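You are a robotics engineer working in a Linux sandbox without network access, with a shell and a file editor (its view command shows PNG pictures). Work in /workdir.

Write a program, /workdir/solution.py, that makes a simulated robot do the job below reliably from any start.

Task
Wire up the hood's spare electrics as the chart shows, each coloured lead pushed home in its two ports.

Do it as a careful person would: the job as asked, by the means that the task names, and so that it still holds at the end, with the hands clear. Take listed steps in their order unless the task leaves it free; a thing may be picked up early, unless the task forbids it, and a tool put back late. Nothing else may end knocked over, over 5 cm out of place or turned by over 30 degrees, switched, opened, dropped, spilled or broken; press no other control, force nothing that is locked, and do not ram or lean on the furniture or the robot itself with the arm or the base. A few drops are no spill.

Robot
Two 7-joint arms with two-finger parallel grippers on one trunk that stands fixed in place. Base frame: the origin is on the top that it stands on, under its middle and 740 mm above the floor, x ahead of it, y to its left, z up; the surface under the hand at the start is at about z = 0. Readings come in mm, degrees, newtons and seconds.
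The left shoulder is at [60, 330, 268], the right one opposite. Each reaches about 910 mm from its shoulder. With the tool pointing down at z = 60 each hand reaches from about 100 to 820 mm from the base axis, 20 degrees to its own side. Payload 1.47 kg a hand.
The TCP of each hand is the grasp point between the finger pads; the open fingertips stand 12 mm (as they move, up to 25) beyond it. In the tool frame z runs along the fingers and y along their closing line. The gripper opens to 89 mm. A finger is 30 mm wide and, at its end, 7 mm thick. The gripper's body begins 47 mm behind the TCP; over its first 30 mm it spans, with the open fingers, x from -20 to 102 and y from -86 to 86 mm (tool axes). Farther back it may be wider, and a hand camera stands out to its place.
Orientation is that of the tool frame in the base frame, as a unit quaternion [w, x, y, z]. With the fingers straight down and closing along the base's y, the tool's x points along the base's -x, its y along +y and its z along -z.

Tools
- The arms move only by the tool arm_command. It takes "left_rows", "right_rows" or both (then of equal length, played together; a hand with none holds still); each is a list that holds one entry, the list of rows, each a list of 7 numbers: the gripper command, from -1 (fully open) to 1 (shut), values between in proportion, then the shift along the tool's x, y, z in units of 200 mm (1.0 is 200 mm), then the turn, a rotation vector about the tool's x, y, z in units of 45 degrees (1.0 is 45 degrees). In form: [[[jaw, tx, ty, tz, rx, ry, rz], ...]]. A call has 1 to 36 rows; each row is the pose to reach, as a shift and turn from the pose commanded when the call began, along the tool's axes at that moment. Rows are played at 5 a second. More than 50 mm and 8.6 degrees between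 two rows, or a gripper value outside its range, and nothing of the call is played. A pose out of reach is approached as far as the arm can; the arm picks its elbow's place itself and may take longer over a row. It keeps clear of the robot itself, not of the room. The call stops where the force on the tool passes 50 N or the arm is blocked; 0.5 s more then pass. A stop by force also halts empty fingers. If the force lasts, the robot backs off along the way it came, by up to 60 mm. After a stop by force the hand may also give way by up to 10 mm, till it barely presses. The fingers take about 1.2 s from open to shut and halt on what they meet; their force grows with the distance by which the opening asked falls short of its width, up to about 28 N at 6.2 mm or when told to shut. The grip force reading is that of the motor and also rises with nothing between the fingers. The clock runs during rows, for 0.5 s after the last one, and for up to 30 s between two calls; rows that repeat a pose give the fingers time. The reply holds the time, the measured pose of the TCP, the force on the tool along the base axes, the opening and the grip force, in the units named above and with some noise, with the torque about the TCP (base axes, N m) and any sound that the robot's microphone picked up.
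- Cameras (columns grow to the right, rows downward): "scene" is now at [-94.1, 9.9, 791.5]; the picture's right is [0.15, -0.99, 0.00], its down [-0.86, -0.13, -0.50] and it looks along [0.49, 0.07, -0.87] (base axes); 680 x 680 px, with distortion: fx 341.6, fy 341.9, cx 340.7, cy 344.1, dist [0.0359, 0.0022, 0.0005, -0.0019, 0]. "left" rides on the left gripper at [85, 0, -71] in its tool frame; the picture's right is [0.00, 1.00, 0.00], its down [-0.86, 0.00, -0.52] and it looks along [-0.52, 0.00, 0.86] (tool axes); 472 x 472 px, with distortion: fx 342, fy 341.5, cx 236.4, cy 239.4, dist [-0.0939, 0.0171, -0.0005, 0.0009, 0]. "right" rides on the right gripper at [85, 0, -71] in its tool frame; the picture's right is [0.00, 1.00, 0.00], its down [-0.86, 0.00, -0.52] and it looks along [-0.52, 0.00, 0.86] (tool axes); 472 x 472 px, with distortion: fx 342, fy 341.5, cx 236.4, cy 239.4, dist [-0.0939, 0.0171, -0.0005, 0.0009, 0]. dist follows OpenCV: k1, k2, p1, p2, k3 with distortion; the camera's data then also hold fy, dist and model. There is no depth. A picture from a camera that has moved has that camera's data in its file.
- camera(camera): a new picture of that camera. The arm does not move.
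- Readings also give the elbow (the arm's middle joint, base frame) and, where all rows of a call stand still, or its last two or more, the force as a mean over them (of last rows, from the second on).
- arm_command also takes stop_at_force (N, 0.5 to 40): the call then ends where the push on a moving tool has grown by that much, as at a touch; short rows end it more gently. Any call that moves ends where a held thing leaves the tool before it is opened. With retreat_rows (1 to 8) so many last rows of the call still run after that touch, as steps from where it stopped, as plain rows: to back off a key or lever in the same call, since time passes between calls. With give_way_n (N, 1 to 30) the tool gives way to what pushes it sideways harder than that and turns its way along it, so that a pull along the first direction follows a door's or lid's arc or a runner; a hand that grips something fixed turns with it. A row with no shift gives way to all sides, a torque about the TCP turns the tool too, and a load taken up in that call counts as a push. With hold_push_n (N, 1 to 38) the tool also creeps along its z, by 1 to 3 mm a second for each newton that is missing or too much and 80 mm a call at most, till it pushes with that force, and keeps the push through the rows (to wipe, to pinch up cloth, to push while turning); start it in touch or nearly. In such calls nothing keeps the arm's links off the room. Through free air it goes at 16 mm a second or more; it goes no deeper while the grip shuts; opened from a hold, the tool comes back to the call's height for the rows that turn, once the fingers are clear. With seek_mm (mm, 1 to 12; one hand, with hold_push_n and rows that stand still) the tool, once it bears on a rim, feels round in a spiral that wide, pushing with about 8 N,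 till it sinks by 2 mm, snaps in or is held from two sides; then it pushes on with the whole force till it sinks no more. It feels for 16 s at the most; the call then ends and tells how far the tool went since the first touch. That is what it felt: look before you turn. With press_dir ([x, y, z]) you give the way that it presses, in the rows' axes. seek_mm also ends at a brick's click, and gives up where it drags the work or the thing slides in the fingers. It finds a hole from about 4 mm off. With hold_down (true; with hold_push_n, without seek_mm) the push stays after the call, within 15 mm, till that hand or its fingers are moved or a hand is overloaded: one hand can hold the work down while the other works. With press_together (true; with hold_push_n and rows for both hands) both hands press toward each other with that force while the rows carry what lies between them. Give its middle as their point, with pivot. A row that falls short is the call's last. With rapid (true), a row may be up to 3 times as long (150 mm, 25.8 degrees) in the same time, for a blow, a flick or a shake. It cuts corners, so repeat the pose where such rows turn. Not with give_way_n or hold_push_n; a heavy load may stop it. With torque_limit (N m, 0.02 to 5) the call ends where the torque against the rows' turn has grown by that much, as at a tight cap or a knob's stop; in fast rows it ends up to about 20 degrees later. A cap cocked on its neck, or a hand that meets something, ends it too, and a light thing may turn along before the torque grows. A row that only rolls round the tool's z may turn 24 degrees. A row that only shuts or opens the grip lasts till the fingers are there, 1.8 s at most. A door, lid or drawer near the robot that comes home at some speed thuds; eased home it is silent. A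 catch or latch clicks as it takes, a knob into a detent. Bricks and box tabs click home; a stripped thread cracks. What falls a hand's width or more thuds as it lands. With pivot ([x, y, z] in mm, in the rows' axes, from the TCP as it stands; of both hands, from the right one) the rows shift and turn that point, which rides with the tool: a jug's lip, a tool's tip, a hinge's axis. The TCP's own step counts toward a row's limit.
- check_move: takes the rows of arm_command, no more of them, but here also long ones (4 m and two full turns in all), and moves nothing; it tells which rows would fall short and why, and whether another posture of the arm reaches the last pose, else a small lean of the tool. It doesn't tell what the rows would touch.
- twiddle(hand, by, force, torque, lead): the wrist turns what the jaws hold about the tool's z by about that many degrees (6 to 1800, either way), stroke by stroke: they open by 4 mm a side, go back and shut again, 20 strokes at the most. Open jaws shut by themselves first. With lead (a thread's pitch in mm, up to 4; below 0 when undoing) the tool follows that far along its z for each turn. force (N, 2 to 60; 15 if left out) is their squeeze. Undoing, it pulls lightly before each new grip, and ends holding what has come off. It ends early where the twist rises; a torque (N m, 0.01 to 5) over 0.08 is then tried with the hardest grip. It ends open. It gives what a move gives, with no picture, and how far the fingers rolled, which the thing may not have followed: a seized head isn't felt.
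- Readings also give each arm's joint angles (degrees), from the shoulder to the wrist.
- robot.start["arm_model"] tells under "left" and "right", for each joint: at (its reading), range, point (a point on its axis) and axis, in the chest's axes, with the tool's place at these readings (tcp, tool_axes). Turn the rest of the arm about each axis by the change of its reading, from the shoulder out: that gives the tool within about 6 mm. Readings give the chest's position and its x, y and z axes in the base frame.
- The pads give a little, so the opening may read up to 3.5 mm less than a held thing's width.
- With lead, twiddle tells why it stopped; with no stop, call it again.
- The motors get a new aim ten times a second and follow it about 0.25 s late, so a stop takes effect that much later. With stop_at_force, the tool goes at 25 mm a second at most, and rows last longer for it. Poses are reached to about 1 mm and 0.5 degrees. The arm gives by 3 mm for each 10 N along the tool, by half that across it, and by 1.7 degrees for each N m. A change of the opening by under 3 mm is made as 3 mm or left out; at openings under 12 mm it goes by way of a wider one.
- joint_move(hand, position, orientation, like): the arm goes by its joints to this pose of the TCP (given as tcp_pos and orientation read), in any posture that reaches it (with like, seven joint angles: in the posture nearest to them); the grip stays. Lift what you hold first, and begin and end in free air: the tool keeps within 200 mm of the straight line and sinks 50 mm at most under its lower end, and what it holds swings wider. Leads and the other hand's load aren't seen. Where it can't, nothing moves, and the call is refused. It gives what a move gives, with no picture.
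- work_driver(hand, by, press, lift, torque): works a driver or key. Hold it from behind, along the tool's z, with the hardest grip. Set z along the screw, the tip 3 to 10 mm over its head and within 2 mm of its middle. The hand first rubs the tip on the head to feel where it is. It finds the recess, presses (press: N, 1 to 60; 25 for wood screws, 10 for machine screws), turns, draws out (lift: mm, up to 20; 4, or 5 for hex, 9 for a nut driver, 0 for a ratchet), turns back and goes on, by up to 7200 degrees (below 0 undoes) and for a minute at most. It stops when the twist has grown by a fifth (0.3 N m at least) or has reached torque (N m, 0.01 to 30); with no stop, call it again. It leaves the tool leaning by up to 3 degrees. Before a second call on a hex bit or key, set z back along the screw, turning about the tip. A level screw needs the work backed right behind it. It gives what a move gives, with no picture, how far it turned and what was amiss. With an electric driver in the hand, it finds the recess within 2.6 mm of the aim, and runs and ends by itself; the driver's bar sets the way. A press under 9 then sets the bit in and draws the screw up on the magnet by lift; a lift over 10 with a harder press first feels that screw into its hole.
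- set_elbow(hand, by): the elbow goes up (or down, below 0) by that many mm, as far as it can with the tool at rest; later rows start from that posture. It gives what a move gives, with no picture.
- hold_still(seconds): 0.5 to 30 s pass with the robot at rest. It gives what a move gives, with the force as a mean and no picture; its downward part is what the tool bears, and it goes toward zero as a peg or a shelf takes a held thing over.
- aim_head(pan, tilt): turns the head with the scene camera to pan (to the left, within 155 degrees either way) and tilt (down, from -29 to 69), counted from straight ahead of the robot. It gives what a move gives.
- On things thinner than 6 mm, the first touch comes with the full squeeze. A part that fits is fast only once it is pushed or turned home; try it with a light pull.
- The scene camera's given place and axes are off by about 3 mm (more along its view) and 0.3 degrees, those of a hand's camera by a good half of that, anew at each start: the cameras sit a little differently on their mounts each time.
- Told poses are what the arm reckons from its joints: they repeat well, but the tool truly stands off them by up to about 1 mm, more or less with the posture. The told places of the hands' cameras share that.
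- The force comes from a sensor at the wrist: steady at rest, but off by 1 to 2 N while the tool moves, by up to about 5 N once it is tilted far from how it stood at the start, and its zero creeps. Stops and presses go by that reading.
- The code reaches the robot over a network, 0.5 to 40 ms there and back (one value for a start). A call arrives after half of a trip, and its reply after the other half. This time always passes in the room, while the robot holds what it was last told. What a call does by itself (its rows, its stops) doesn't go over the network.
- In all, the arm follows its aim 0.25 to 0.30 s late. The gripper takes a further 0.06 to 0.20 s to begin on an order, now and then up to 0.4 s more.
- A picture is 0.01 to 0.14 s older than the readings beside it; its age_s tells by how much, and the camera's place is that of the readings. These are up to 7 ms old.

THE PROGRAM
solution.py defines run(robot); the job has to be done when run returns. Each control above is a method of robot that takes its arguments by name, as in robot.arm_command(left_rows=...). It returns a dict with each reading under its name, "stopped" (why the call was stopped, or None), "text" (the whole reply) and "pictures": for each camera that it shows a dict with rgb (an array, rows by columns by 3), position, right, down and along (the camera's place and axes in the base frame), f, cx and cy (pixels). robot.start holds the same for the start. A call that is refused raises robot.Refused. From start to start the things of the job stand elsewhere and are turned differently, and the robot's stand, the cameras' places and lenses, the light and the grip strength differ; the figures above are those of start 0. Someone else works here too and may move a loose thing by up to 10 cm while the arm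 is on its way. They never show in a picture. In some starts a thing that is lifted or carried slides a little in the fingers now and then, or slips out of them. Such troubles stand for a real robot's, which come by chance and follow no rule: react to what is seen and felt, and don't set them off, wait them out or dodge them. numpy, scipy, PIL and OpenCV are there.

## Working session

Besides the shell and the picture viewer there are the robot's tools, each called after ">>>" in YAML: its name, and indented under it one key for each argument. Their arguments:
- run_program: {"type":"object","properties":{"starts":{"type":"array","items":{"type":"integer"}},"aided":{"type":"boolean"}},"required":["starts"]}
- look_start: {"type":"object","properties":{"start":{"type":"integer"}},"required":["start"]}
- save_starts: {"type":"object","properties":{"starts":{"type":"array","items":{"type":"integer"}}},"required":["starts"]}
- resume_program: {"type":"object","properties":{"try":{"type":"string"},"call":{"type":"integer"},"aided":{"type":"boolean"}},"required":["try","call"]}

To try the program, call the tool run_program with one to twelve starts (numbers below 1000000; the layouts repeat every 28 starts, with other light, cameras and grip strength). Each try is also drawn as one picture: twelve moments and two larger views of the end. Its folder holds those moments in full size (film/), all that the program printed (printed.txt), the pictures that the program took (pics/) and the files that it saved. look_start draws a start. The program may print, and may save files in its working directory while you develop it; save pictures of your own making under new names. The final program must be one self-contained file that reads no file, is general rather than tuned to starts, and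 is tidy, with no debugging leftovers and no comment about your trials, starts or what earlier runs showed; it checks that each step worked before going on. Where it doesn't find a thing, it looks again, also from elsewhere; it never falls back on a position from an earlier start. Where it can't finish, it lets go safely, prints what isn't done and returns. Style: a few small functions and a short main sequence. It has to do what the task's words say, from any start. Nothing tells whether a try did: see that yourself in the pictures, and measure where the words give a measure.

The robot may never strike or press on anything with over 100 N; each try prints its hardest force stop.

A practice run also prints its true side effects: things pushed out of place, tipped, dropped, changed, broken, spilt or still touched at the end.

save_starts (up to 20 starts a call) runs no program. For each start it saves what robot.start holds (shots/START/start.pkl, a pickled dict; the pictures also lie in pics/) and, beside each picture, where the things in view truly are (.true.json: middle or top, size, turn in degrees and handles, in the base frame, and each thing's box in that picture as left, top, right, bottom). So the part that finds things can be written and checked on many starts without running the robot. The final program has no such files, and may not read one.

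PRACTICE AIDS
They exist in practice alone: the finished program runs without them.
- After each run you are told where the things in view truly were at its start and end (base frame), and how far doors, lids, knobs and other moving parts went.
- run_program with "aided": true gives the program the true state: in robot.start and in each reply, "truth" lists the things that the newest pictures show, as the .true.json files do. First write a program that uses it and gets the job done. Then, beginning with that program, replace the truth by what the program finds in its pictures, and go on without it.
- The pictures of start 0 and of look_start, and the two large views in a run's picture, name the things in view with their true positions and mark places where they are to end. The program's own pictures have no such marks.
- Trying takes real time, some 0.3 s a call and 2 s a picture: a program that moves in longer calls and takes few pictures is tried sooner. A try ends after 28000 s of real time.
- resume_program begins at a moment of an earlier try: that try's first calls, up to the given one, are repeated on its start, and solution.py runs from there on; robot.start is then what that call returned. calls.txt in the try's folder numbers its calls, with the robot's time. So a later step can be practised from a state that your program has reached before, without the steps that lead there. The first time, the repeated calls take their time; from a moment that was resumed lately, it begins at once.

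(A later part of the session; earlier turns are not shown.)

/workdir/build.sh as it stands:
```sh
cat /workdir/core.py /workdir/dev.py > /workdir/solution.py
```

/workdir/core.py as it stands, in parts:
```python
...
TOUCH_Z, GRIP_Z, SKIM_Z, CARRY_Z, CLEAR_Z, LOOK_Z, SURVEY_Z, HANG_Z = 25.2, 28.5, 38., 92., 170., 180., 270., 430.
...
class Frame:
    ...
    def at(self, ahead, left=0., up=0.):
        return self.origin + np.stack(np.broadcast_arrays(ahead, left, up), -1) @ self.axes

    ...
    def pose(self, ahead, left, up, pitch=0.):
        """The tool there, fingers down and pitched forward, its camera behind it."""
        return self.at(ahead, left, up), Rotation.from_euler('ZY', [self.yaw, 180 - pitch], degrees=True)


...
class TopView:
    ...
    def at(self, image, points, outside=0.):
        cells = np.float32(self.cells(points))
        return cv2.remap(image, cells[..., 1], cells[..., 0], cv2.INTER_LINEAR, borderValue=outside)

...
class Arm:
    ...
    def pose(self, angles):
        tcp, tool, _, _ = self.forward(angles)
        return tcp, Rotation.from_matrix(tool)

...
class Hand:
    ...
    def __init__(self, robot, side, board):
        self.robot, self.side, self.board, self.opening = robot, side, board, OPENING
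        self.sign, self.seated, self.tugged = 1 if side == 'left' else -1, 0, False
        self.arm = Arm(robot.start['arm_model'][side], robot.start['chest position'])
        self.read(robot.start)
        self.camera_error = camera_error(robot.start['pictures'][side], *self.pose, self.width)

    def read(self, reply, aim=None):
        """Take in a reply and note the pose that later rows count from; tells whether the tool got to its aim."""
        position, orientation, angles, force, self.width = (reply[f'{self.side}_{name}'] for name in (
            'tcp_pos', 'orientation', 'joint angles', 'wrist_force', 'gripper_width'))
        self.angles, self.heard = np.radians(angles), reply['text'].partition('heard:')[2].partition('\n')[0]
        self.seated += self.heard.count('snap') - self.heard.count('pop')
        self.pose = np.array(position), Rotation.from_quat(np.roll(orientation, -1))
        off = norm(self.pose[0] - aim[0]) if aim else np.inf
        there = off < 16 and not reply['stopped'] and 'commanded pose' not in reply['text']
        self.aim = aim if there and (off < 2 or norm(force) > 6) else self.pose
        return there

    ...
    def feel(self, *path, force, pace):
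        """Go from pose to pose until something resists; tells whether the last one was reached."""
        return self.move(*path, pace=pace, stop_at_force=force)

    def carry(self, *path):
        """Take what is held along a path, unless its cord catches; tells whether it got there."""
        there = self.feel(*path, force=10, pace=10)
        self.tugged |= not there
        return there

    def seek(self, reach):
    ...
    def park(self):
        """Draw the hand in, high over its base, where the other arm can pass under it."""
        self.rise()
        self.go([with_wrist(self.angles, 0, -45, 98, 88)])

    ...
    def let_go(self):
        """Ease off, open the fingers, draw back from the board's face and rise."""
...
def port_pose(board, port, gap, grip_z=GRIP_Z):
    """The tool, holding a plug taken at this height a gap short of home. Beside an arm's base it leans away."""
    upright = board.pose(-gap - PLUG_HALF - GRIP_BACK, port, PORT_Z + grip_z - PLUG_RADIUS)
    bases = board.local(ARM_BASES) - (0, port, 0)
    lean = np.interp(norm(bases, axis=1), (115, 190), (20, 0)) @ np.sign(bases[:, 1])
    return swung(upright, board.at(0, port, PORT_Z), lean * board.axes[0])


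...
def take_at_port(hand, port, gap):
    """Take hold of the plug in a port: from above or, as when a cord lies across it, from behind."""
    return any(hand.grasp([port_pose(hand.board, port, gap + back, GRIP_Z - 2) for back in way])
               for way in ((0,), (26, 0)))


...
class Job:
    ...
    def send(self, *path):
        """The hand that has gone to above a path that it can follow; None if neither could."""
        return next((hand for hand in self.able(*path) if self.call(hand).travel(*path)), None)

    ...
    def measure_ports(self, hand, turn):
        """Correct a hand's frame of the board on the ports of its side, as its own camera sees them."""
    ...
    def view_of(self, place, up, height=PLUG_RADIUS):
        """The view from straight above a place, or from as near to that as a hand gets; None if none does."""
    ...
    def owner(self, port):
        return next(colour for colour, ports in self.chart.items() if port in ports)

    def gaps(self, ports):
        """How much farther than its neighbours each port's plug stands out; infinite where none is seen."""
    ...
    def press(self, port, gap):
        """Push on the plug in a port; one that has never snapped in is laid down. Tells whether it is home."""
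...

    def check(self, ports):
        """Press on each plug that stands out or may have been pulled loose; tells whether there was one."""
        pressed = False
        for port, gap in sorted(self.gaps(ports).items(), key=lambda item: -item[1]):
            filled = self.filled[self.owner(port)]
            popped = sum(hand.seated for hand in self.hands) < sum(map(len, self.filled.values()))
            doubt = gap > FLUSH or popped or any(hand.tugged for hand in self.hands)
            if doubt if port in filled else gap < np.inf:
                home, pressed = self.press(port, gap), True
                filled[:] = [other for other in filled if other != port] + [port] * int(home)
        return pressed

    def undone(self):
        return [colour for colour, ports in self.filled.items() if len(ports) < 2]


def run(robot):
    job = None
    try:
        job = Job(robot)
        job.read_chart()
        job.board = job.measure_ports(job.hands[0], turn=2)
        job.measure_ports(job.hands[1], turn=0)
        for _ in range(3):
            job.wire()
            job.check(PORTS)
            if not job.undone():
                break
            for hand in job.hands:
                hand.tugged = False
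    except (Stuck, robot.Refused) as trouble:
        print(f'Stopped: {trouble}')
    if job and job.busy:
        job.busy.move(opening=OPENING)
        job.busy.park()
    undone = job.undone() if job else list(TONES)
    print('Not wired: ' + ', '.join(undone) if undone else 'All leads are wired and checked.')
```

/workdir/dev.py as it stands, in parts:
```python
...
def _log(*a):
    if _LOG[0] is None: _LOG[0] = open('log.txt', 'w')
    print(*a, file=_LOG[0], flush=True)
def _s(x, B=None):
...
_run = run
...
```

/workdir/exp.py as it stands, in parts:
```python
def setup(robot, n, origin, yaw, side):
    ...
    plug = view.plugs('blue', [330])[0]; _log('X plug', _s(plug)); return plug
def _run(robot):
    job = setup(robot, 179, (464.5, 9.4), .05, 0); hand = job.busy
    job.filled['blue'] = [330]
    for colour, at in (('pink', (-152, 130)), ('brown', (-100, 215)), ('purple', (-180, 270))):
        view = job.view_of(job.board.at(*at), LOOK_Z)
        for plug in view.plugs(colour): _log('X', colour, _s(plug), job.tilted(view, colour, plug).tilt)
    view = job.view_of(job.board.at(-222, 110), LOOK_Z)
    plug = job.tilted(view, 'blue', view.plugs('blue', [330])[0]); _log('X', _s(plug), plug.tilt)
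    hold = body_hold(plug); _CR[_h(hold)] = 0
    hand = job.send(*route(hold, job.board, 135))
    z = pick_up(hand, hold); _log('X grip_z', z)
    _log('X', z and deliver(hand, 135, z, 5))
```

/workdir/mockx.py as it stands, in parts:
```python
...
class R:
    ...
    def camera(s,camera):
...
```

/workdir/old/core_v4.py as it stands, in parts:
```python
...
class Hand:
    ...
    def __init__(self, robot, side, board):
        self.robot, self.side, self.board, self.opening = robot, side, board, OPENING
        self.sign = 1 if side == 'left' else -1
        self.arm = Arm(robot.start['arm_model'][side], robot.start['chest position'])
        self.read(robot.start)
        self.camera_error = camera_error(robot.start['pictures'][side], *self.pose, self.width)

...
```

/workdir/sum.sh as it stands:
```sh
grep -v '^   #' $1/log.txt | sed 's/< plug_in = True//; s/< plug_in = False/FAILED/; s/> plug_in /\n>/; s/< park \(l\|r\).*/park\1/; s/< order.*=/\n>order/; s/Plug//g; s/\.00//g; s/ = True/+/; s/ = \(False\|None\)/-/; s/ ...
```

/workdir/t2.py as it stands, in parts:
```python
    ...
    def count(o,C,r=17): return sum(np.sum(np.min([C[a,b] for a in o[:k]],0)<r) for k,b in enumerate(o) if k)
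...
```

View /workdir/v/a.png

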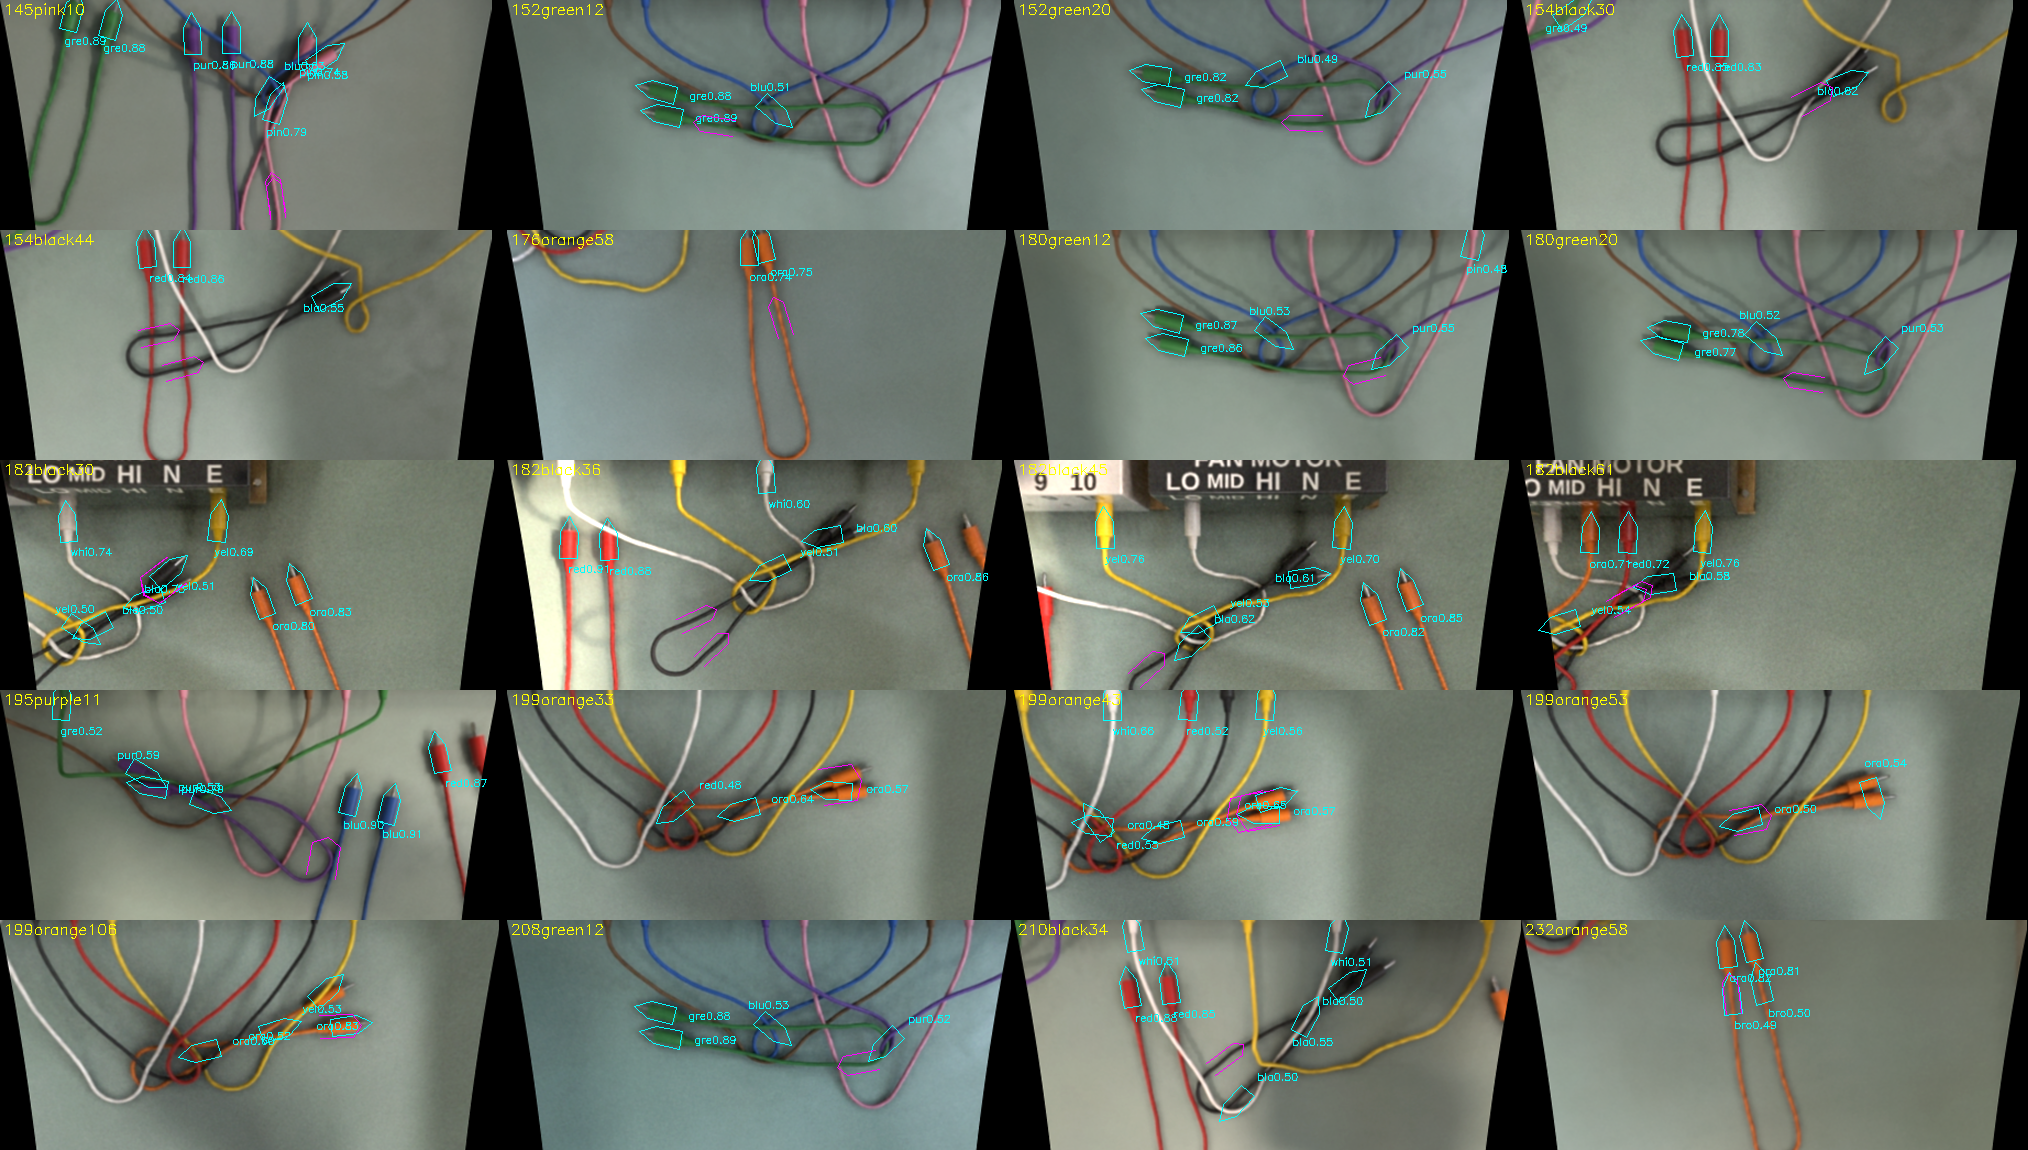

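```bash
cd /workdir && grep -h "^ports" runs/026_start207/log.txt; tail -3 runs/026_start207/calls.txt; grep -n "pushed" runs/026_start207/log.txt | head -6;  sh sum.sh runs/026_start207 400 | grep "^> check"; python - <<'EOF'
e=open('/workdir/exp.py').read()
e=e[:e.index('def _run(robot):')]+'''def _run(robot):
    job = setup(robot, 207, (464.5, 9.7), .05, 0); hand = job.busy
    hand.park()
    job.board = job.measure_ports(hand, 2)
    def truth(tag):
        job.view_of(job.board.at(-25, 150), SURVEY_Z)
        r = robot.camera(camera='left')
        _log('X', tag, [(t['name'][:5], np.round(t['centre'], 2).tolist()) for t in r['truth'] if 'plug' in t['name']])
    truth('before')
    for port in (105, 45):
        hand = job.send(port_pose(job.board, port, 10), port_pose(job.board, port, -7))
        if take_at_port(hand, port, -1):
            for force in (4, 8, 12, 16, 22, 30):
                r = hand.feel(port_pose(hand.board, port, 14, GRIP_Z - 2), force=force, pace=1)
                _log('X pull', port, force, r, hand.heard, _s(hand.pose[0]))
                if r or hand.heard: break
            hand.let_go()
'''
open('/workdir/exp.py','w').write(e)
EOF
cat core.py dev.py exp.py > solution.py
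```

```text
ports [463.3  10.    0. ] -0.02 1.0
ports [463.9  10.3   0. ] -0.02 0.78
717 1452.6 s arm_command
718 1453.3 s arm_command
719 1455.9 s joint_move
50:   # pushed grip_z 28.8 dz 0.2 calls 2 end [-19.1, 329.9, 64.7]
79:   # pushed grip_z 26.5 dz 0.0 calls 2 end [-19.3, 330.0, 62.1]
107:   # pushed grip_z 27.8 dz -3.2 calls 3 end [-15.9, 134.9, 61.9]
130:   # pushed grip_z 28.5 dz 0.3 calls 2 end [-19.2, 105.0, 64.5]
161:   # pushed grip_z 26.5 dz -1.7 calls 4 end [-17.6, 105.3, 60.6]
199:   # pushed grip_z 28.3 dz -0.9 calls 2 end [-20.4, 360.0, 61.8]
> check -1.75 -1.75 -2.5 -2.75 -0.5 -2.25 -2.25 -2.25 -0.5 -2.25 -1.75 -1.5 -0.75 -1.5 -0.75 -1.25 -2.25 -1.25 -1.25 -0.5 lgrasp+ press-45+ real 1884 s 
```

>>> save_starts:
  starts: [207]

```text
shots/207: start.pkl, pics/000_scene.true.json, pics/000_right.true.json, pics/000_left.true.json
```

>>> resume_program:
  try: "026_start207"
  call: 719
  aided: true

```text
start 207: the program ran to its end; ended at 1521 s after 47 calls; force stops 0; side effects: none; picture: runs/029_start207/film.png
truly, at the start (base frame, mm): green lead middle [263.0, 349.0, 2.0]; green plug middle [360.0, 407.0, 6.0], turned 112.0 degrees; green plug middle [374.0, 374.0, 6.0], turned 112.0 degrees; purple lead middle [209.0, 212.0, 4.0]; purple plug middle [284.0, 299.0, 6.0], turned 134.0 degrees; purple plug middle [304.0, 271.0, 6.0], turned 127.0 degrees; brown lead middle [265.0, 228.0, 3.0]; brown plug middle [379.0, 245.0, 6.0], turned 88.0 degrees; brown plug middle [374.0, 207.0, 6.0], turned 94.0 degrees; pink lead middle [212.0, 107.0, 2.0]; pink plug middle [319.0, 143.0, 6.0], turned 99.0 degrees; pink plug middle [325.0, 107.0, 6.0], turned 99.0 degrees; blue lead middle [346.0, 94.0, 9.0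]; blue plug middle [419.0, 155.0, 6.0], turned 77.0 degrees; blue plug middle [411.0, 120.0, 6.0], turned 77.0 degrees; red lead middle [293.0, 62.0, 2.0]
truly, at the end (base frame, mm): green lead middle [366.0, 195.0, 29.0]; green plug middle [410.0, 54.0, 8.0], turned -5.0 degrees; green plug middle [454.0, 310.0, 42.0], turned 90.0 degrees; purple lead middle [359.0, 138.0, 23.0]; purple plug middle [454.0, 245.0, 42.0], turned 90.0 degrees; purple plug middle [454.0, 25.0, 42.0], turned 90.0 degrees; brown lead middle [379.0, 248.0, 18.0]; brown plug middle [454.0, 370.0, 42.0], turned -90.0 degrees; brown plug middle [432.0, 105.0, 8.0], turned 62.0 degrees; pink lead middle [350.0, 150.0, 18.0]; pink plug middle [454.0, 215.0, 42.0], turned 90.0 degrees; pink plug middle [454.0, 85.0, 42.0], turned 90.0 degrees; blue lead middle [384.0, 213.0, 32.0]; blue plug middle [454.0, 340.0, 42.0], turned 90.0 degrees; blue plug middle [454.0, 146.0, 42.0], turned -91.0 degrees; red lead middle [351.0, -179.0, 25.0]
```

```bash
cd /workdir && grep "^X" runs/029_start207/log.txt | cut -c1-700; grep -A14 "X before" runs/029_start207/log.txt | tail -9 | cut -c1-140
```

```text
X before [('green', [454.0, 55.0, 42.0]), ('green', [454.0, 310.0, 42.0]), ('purpl', [454.0, 245.0, 42.0]), ('purpl', [454.0, 25.0, 42.0]), ('brown', [454.0, 370.0, 42.0]), ('brown', [453.0, 115.0, 42.0]), ('pink ', [454.0, 215.0, 42.0]), ('pink ', [454.0, 85.0, 42.0]), ('blue ', [454.0, 340.0, 42.0]), ('blue ', [454.0, 145.0, 42.0])]
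X pull 105 4 False  [-20.3, 103.7, 62.4]
X pull 105 8 False  [-22.2, 103.4, 62.5]
X pull 105 12 True  pop [-34.3, 106.7, 62.5]
X pull 45 4 False  [-20.0, 43.5, 61.8]
X pull 45 8 False  [-20.2, 43.5, 61.7]
X pull 45 12 True  pop [-34.5, 45.8, 63.9]
   #29 t1496 L arm_c15 [-20.3, 103.7, 62.4] y-1 w12.0 F[1, -2, 1] j[11, 3, 134, -1, 34, -151] el266 stopped in row 4 (left hand): the force 
X pull 105 4 False  [-20.3, 103.7, 62.4]
   #30 t1498 L arm_c15 [-22.2, 103.4, 62.5] y-0 w12.0 F[-2, -2, 1] j[10, 3, 135, -1, 34, -151] el267 stopped in row 6 (left hand): the force
X pull 105 8 False  [-22.2, 103.4, 62.5]
pop
   #31 t1501 L arm_c13 [-34.3, 106.7, 62.5] y0 w12.0 F[-1, 0, 1] j[9, 4, 136, -1, 35, -150] el269 heard: pop
X pull 105 12 True  pop [-34.3, 106.7, 62.5]
   #32 t1502 L arm_c1 [-33.2, 107.9, 62.7] y1 w12.0 F[-1, 0, 1] j[10, 3, 136, -1, 36, -149] el269 
   #33 t1503 L arm_c1 [-32.9, 107.9, 63.4] y1 w21.7 F[-1, -1, 2] j[10, 3, 136, -1, 36, -149] el269 
```

```bash
cd /workdir && python - <<'EOF'
import glob,re,collections
C=collections.Counter()
for f in sorted(glob.glob('runs/01[69]_start*/log.txt')+glob.glob('runs/02[06]_start*/log.txt')):
    on=False; ev=[]
    for l in open(f):
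        if l.startswith('> check'): on=True
        elif l.startswith(('> plug_in','< order')): on=False
        if on:
            if re.match(r'press|pop|.grasp-|LEANT|LOST|ELBOW|CHECK',l): C[re.sub(r'-?\d+','',l.strip())]+=1
            if re.match(r'press-?\d+(-|\+SNAP)|pop|LEANT|LOST',l): ev.append(l.strip())
    if ev: print(f.split('/')[1],ev)
print(C)
EOF
awk '/^> check/{c++} c==1' runs/026_start238/log.txt | grep -v "^-\?[0-9]" | sed -n 20,40p | cut -c1-130
```

```text
016_start119 ['press330-', 'press15-']
019_start148 ['press-205-', 'press360-']
019_start151 ['press-325-']
019_start154 ['press-135-']
020_start176 ['press-135-']
Counter({'press+': 240, 'press-': 7, 'lgrasp-#': 5, 'rgrasp-#': 3})
rgrasp+
   #768 t1522 R arm_c8 [-21.1, -45.1, 60.7] y0 w11.5 F[-22, -2, 9] j[10, 3, 135, 0, 36, -153] el-195 
press-45+
   #769 t1523 R arm_c1 [-21.2, -45.1, 60.7] y0 w11.5 F[-1, 0, 1] j[10, 3, 135, 0, 36, -153] el-195 
   #770 t1524 R arm_c1 [-20.9, -45.1, 60.9] y0 w21.2 F[0, 0, 1] j[10, 3, 135, 0, 36, -153] el-195 
   #771 t1525 R arm_c2 [-30.7, -44.9, 60.4] y0 w21.6 F[0, 0, 0] j[9, 3, 137, 0, 36, -153] el-197 
   #772 t1526 R arm_c3 [-30.7, -45.0, 107.1] y0 w21.6 F[-1, 0, 0] j[3, 4, 135, 0, 44, -153] el-209 
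   #773 t1527 R arm_c2 [-31.2, -44.9, 169.6] y0 w21.6 F[-1, 0, 0] j[-4, 4, 131, 1, 54, -153] el-223 
   #774 t1529 R joint [-124.1, -179.5, 282.9] y-25 w21.6 F[0, 0, 1] j[-38, -2, 141, -1, 77, -142] el-278 
   #775 t1534 R joint [-118.2, -233.1, 282.3] y4 w21.6 F[-1, 0, 0] j[-7, -2, 117, 168, -72, 12] el-237 
   #776 t1535 R joint [-30.8, -205.0, 169.7] y-0 w21.6 F[0, -1, 0] j[15, 22, 109, 173, -57, 12] el-247 
   #778 t1536 R arm_c2 [-24.6, -205.3, 104.3] y-0 w21.6 F[0, 0, 0] j[22, 21, 112, 170, -49, 15] el-250 
   #779 t1538 R arm_c11 [-24.6, -205.0, 62.0] y-0 w21.6 F[0, 0, 0] j[27, 28, 114, 162, -44, 23] el-263 
   #780 t1540 R arm_c1 [-24.5, -205.1, 62.6] y-0 w12.0 F[0, 0, 0] j[27, 28, 114, 162, -44, 23] el-264 
rgrasp+
   #781 t1542 R arm_c8 [-21.0, -205.0, 61.6] y-0 w11.5 F[-22, 0, 6] j[30, 28, 111, 162, -46, 22] el-265 
press-205+
   #782 t1543 R arm_c1 [-21.1, -205.0, 61.6] y-0 w11.5 F[-1, 0, 0] j[30, 28, 111, 162, -46, 22] el-266 
   #783 t1544 R arm_c1 [-21.1, -205.0, 61.6] y-0 w21.6 F[0, 0, 0] j[30, 28, 111, 162, -46, 22] el-266 
   #784 t1545 R arm_c2 [-30.9, -204.5, 61.5] y-0 w21.6 F[0, 0, 0] j[28, 28, 113, 162, -45, 23] el-266 
   #785 t1546 R arm_c3 [-30.7, -205.1, 107.2] y-0 w21.6 F[0, 0, 0] j[24, 31, 111, 165, -51, 20] el-265 
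```

```bash
cd /workdir && python - <<'EOF'
s=open('core.py').read()
def rep(a,b,n=1):
    global s
    assert s.count(a)==n,(a,s.count(a)); s=s.replace(a,b)
def cut(a,b,new):
    global s
    i=s.index(a); j=s.index(b,i); s=s[:i]+new+s[j:]
rep("        self.sign, self.seated, self.tugged = 1 if side == 'left' else -1, 0, False\n","        self.sign = 1 if side == 'left' else -1\n")
rep("        self.seated += self.heard.count('snap') - self.heard.count('pop')\n","")
rep('''        there = self.feel(*path, force=10, pace=10)
        self.tugged |= not there
        return there
''','''        return self.feel(*path, force=10, pace=10)
''')
cut("    def check(self, ports):","    def undone(self)",'''    def check(self, ports):
        """Press on the plugs in some ports, as a tug on a cord can ease one out; tells whether there was one."""
        pressed = False
        for port, gap in self.gaps(ports).items():
            filled = self.filled[self.owner(port)]
            if port in filled or gap < np.inf:
                home, pressed = self.press(port, gap), True
                filled[:] = [other for other in filled if other != port] + [port] * int(home)
        return pressed

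''')
rep('''            for hand in job.hands:
                hand.tugged = False
''','')
open('core.py','w').write(s)
EOF
sh build.sh; (timeout 570 python mock.py 8 > /tmp/m8.txt 2>&1 & timeout 570 python mock.py 12 > /tmp/m14.txt 2>&1; wait); cat /tmp/m8.txt /tmp/m14.txt; sh sum.sh /tmp/mock12 260 | head -30
```

```text
Not wired: green, brown
All leads are wired and checked.
 
>order (brown blue pink purple green) 
> brown v3 ((-95,214 y11) (-88,179 y11 s0.88)) lgrasp+ push105+ 
> brown v4 ((-95,214 y10 s0.79)) DRAW#65 lgrasp+ push360+ ->((-220,180 y0 s1)) v9 ((-95,214 y11)) lgrasp+ push105+ 
> blue v12 ((-109,64 y-7) (-113,29 y-8 s0.91)) lgrasp+ push135+ 
> blue v13 ((-113,29 y-8)) lgrasp+ push330+ 
> pink v14 ((-119,133 y-0) (-134,99 y-10 s0.90)) lgrasp+ push75+ 
> pink v15 ((-119,132 y-1)) B+24:34 lgrasp+ push205+ 
> purple v16 ((-130,290 y-18) (-115,324 y-19 s0.88)) lgrasp+ push235+ 
> purple v17 ((-115,324 y-19)) rgrasp+ push15+ 
> green v18 ((-73,381 y15) (-81,415 y16 s0.91)) lgrasp+ push300+ 
> green v19 ((-80,415 y16)) lgrasp+ push45+ 
>order (black yellow white red orange) 
> black v22 ((-58,-244 y-15) (-59,-280 y1 s0.85)) rgrasp+ push-295+ 
> black v23 ((-58,-243 y-14)) B+0:18 rgrasp-#328 v24 ((-59,-243 y-14)) DRAW#345 rgrasp+ push-295+ ->((-220,-30 y0 s1)) v31 ((-59,-243 y-14)) DRAW#392 rgrasp-#398 rgrasp+ push-75+ ->((-220,90 y0 s1)) v38 ((-59,-243 y-14)) B+24:60 rgrasp+ push-295+ 
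> yellow v41 ((-81,-166 y-12) (-81,-202 y12 s0.88)) rgrasp+ push-135+ 
> yellow v42 ((-81,-202 y12)) DRAW#487 rgrasp+ push-135+ ->((-220,60 y0 s1)) v47 ((-81,-202 y13)) B+0:48 rgrasp-#540 v50 ((-81,-202 y12)) DRAW#557 rgrasp+ push-135+ ->((-250,30 y0 s1)) v57 ((-81,-202 y13)) DRAW#606 rgrasp+ push-325+ ->((-220,-30 y0 s1)) v64 ((
> white v67 ((-138,-124 y-8) (-138,-88 y-5 s0.91)) rgrasp+ push-45+ 
> white v68 ((-138,-123 y-7)) B+24:21 rgrasp+ push-205+ 
> red v69 ((-130,-10 y14) (-130,-46 y-9 s0.85)) rgrasp+ push-105+ 
> red v70 ((-130,-10 y14)) rgrasp+ push-265+ 
> orange v71 ((-147,-358 y-2) (-147,-322 y-7 s0.82)) rgrasp+ push-235+ 
> orange v72 ((-147,-358 y-3)) rgrasp+ push-15+ 
> check -1.5 -1.5 -1.5 -2.25 -0.5 1.5 -2.25 -1.5 -0.5 -2.25 -1.5 -1.25 -1.5 -1.5 1.75 -1.5 -1.5 -1.25 -0.5 -1.5 lgrasp+ press360+SNAP lgrasp-#819 lgrasp+ press330+SNAP lgrasp+ press300+SNAP lgrasp+ press235+SNAP lgrasp+ press205+SNAP lgrasp+ press135+SNAP lgra
 plain
 t1503 
```

```bash
cd /workdir && cp core.py old/core_v9.py && sh build.sh
```

```text
(no output)
```

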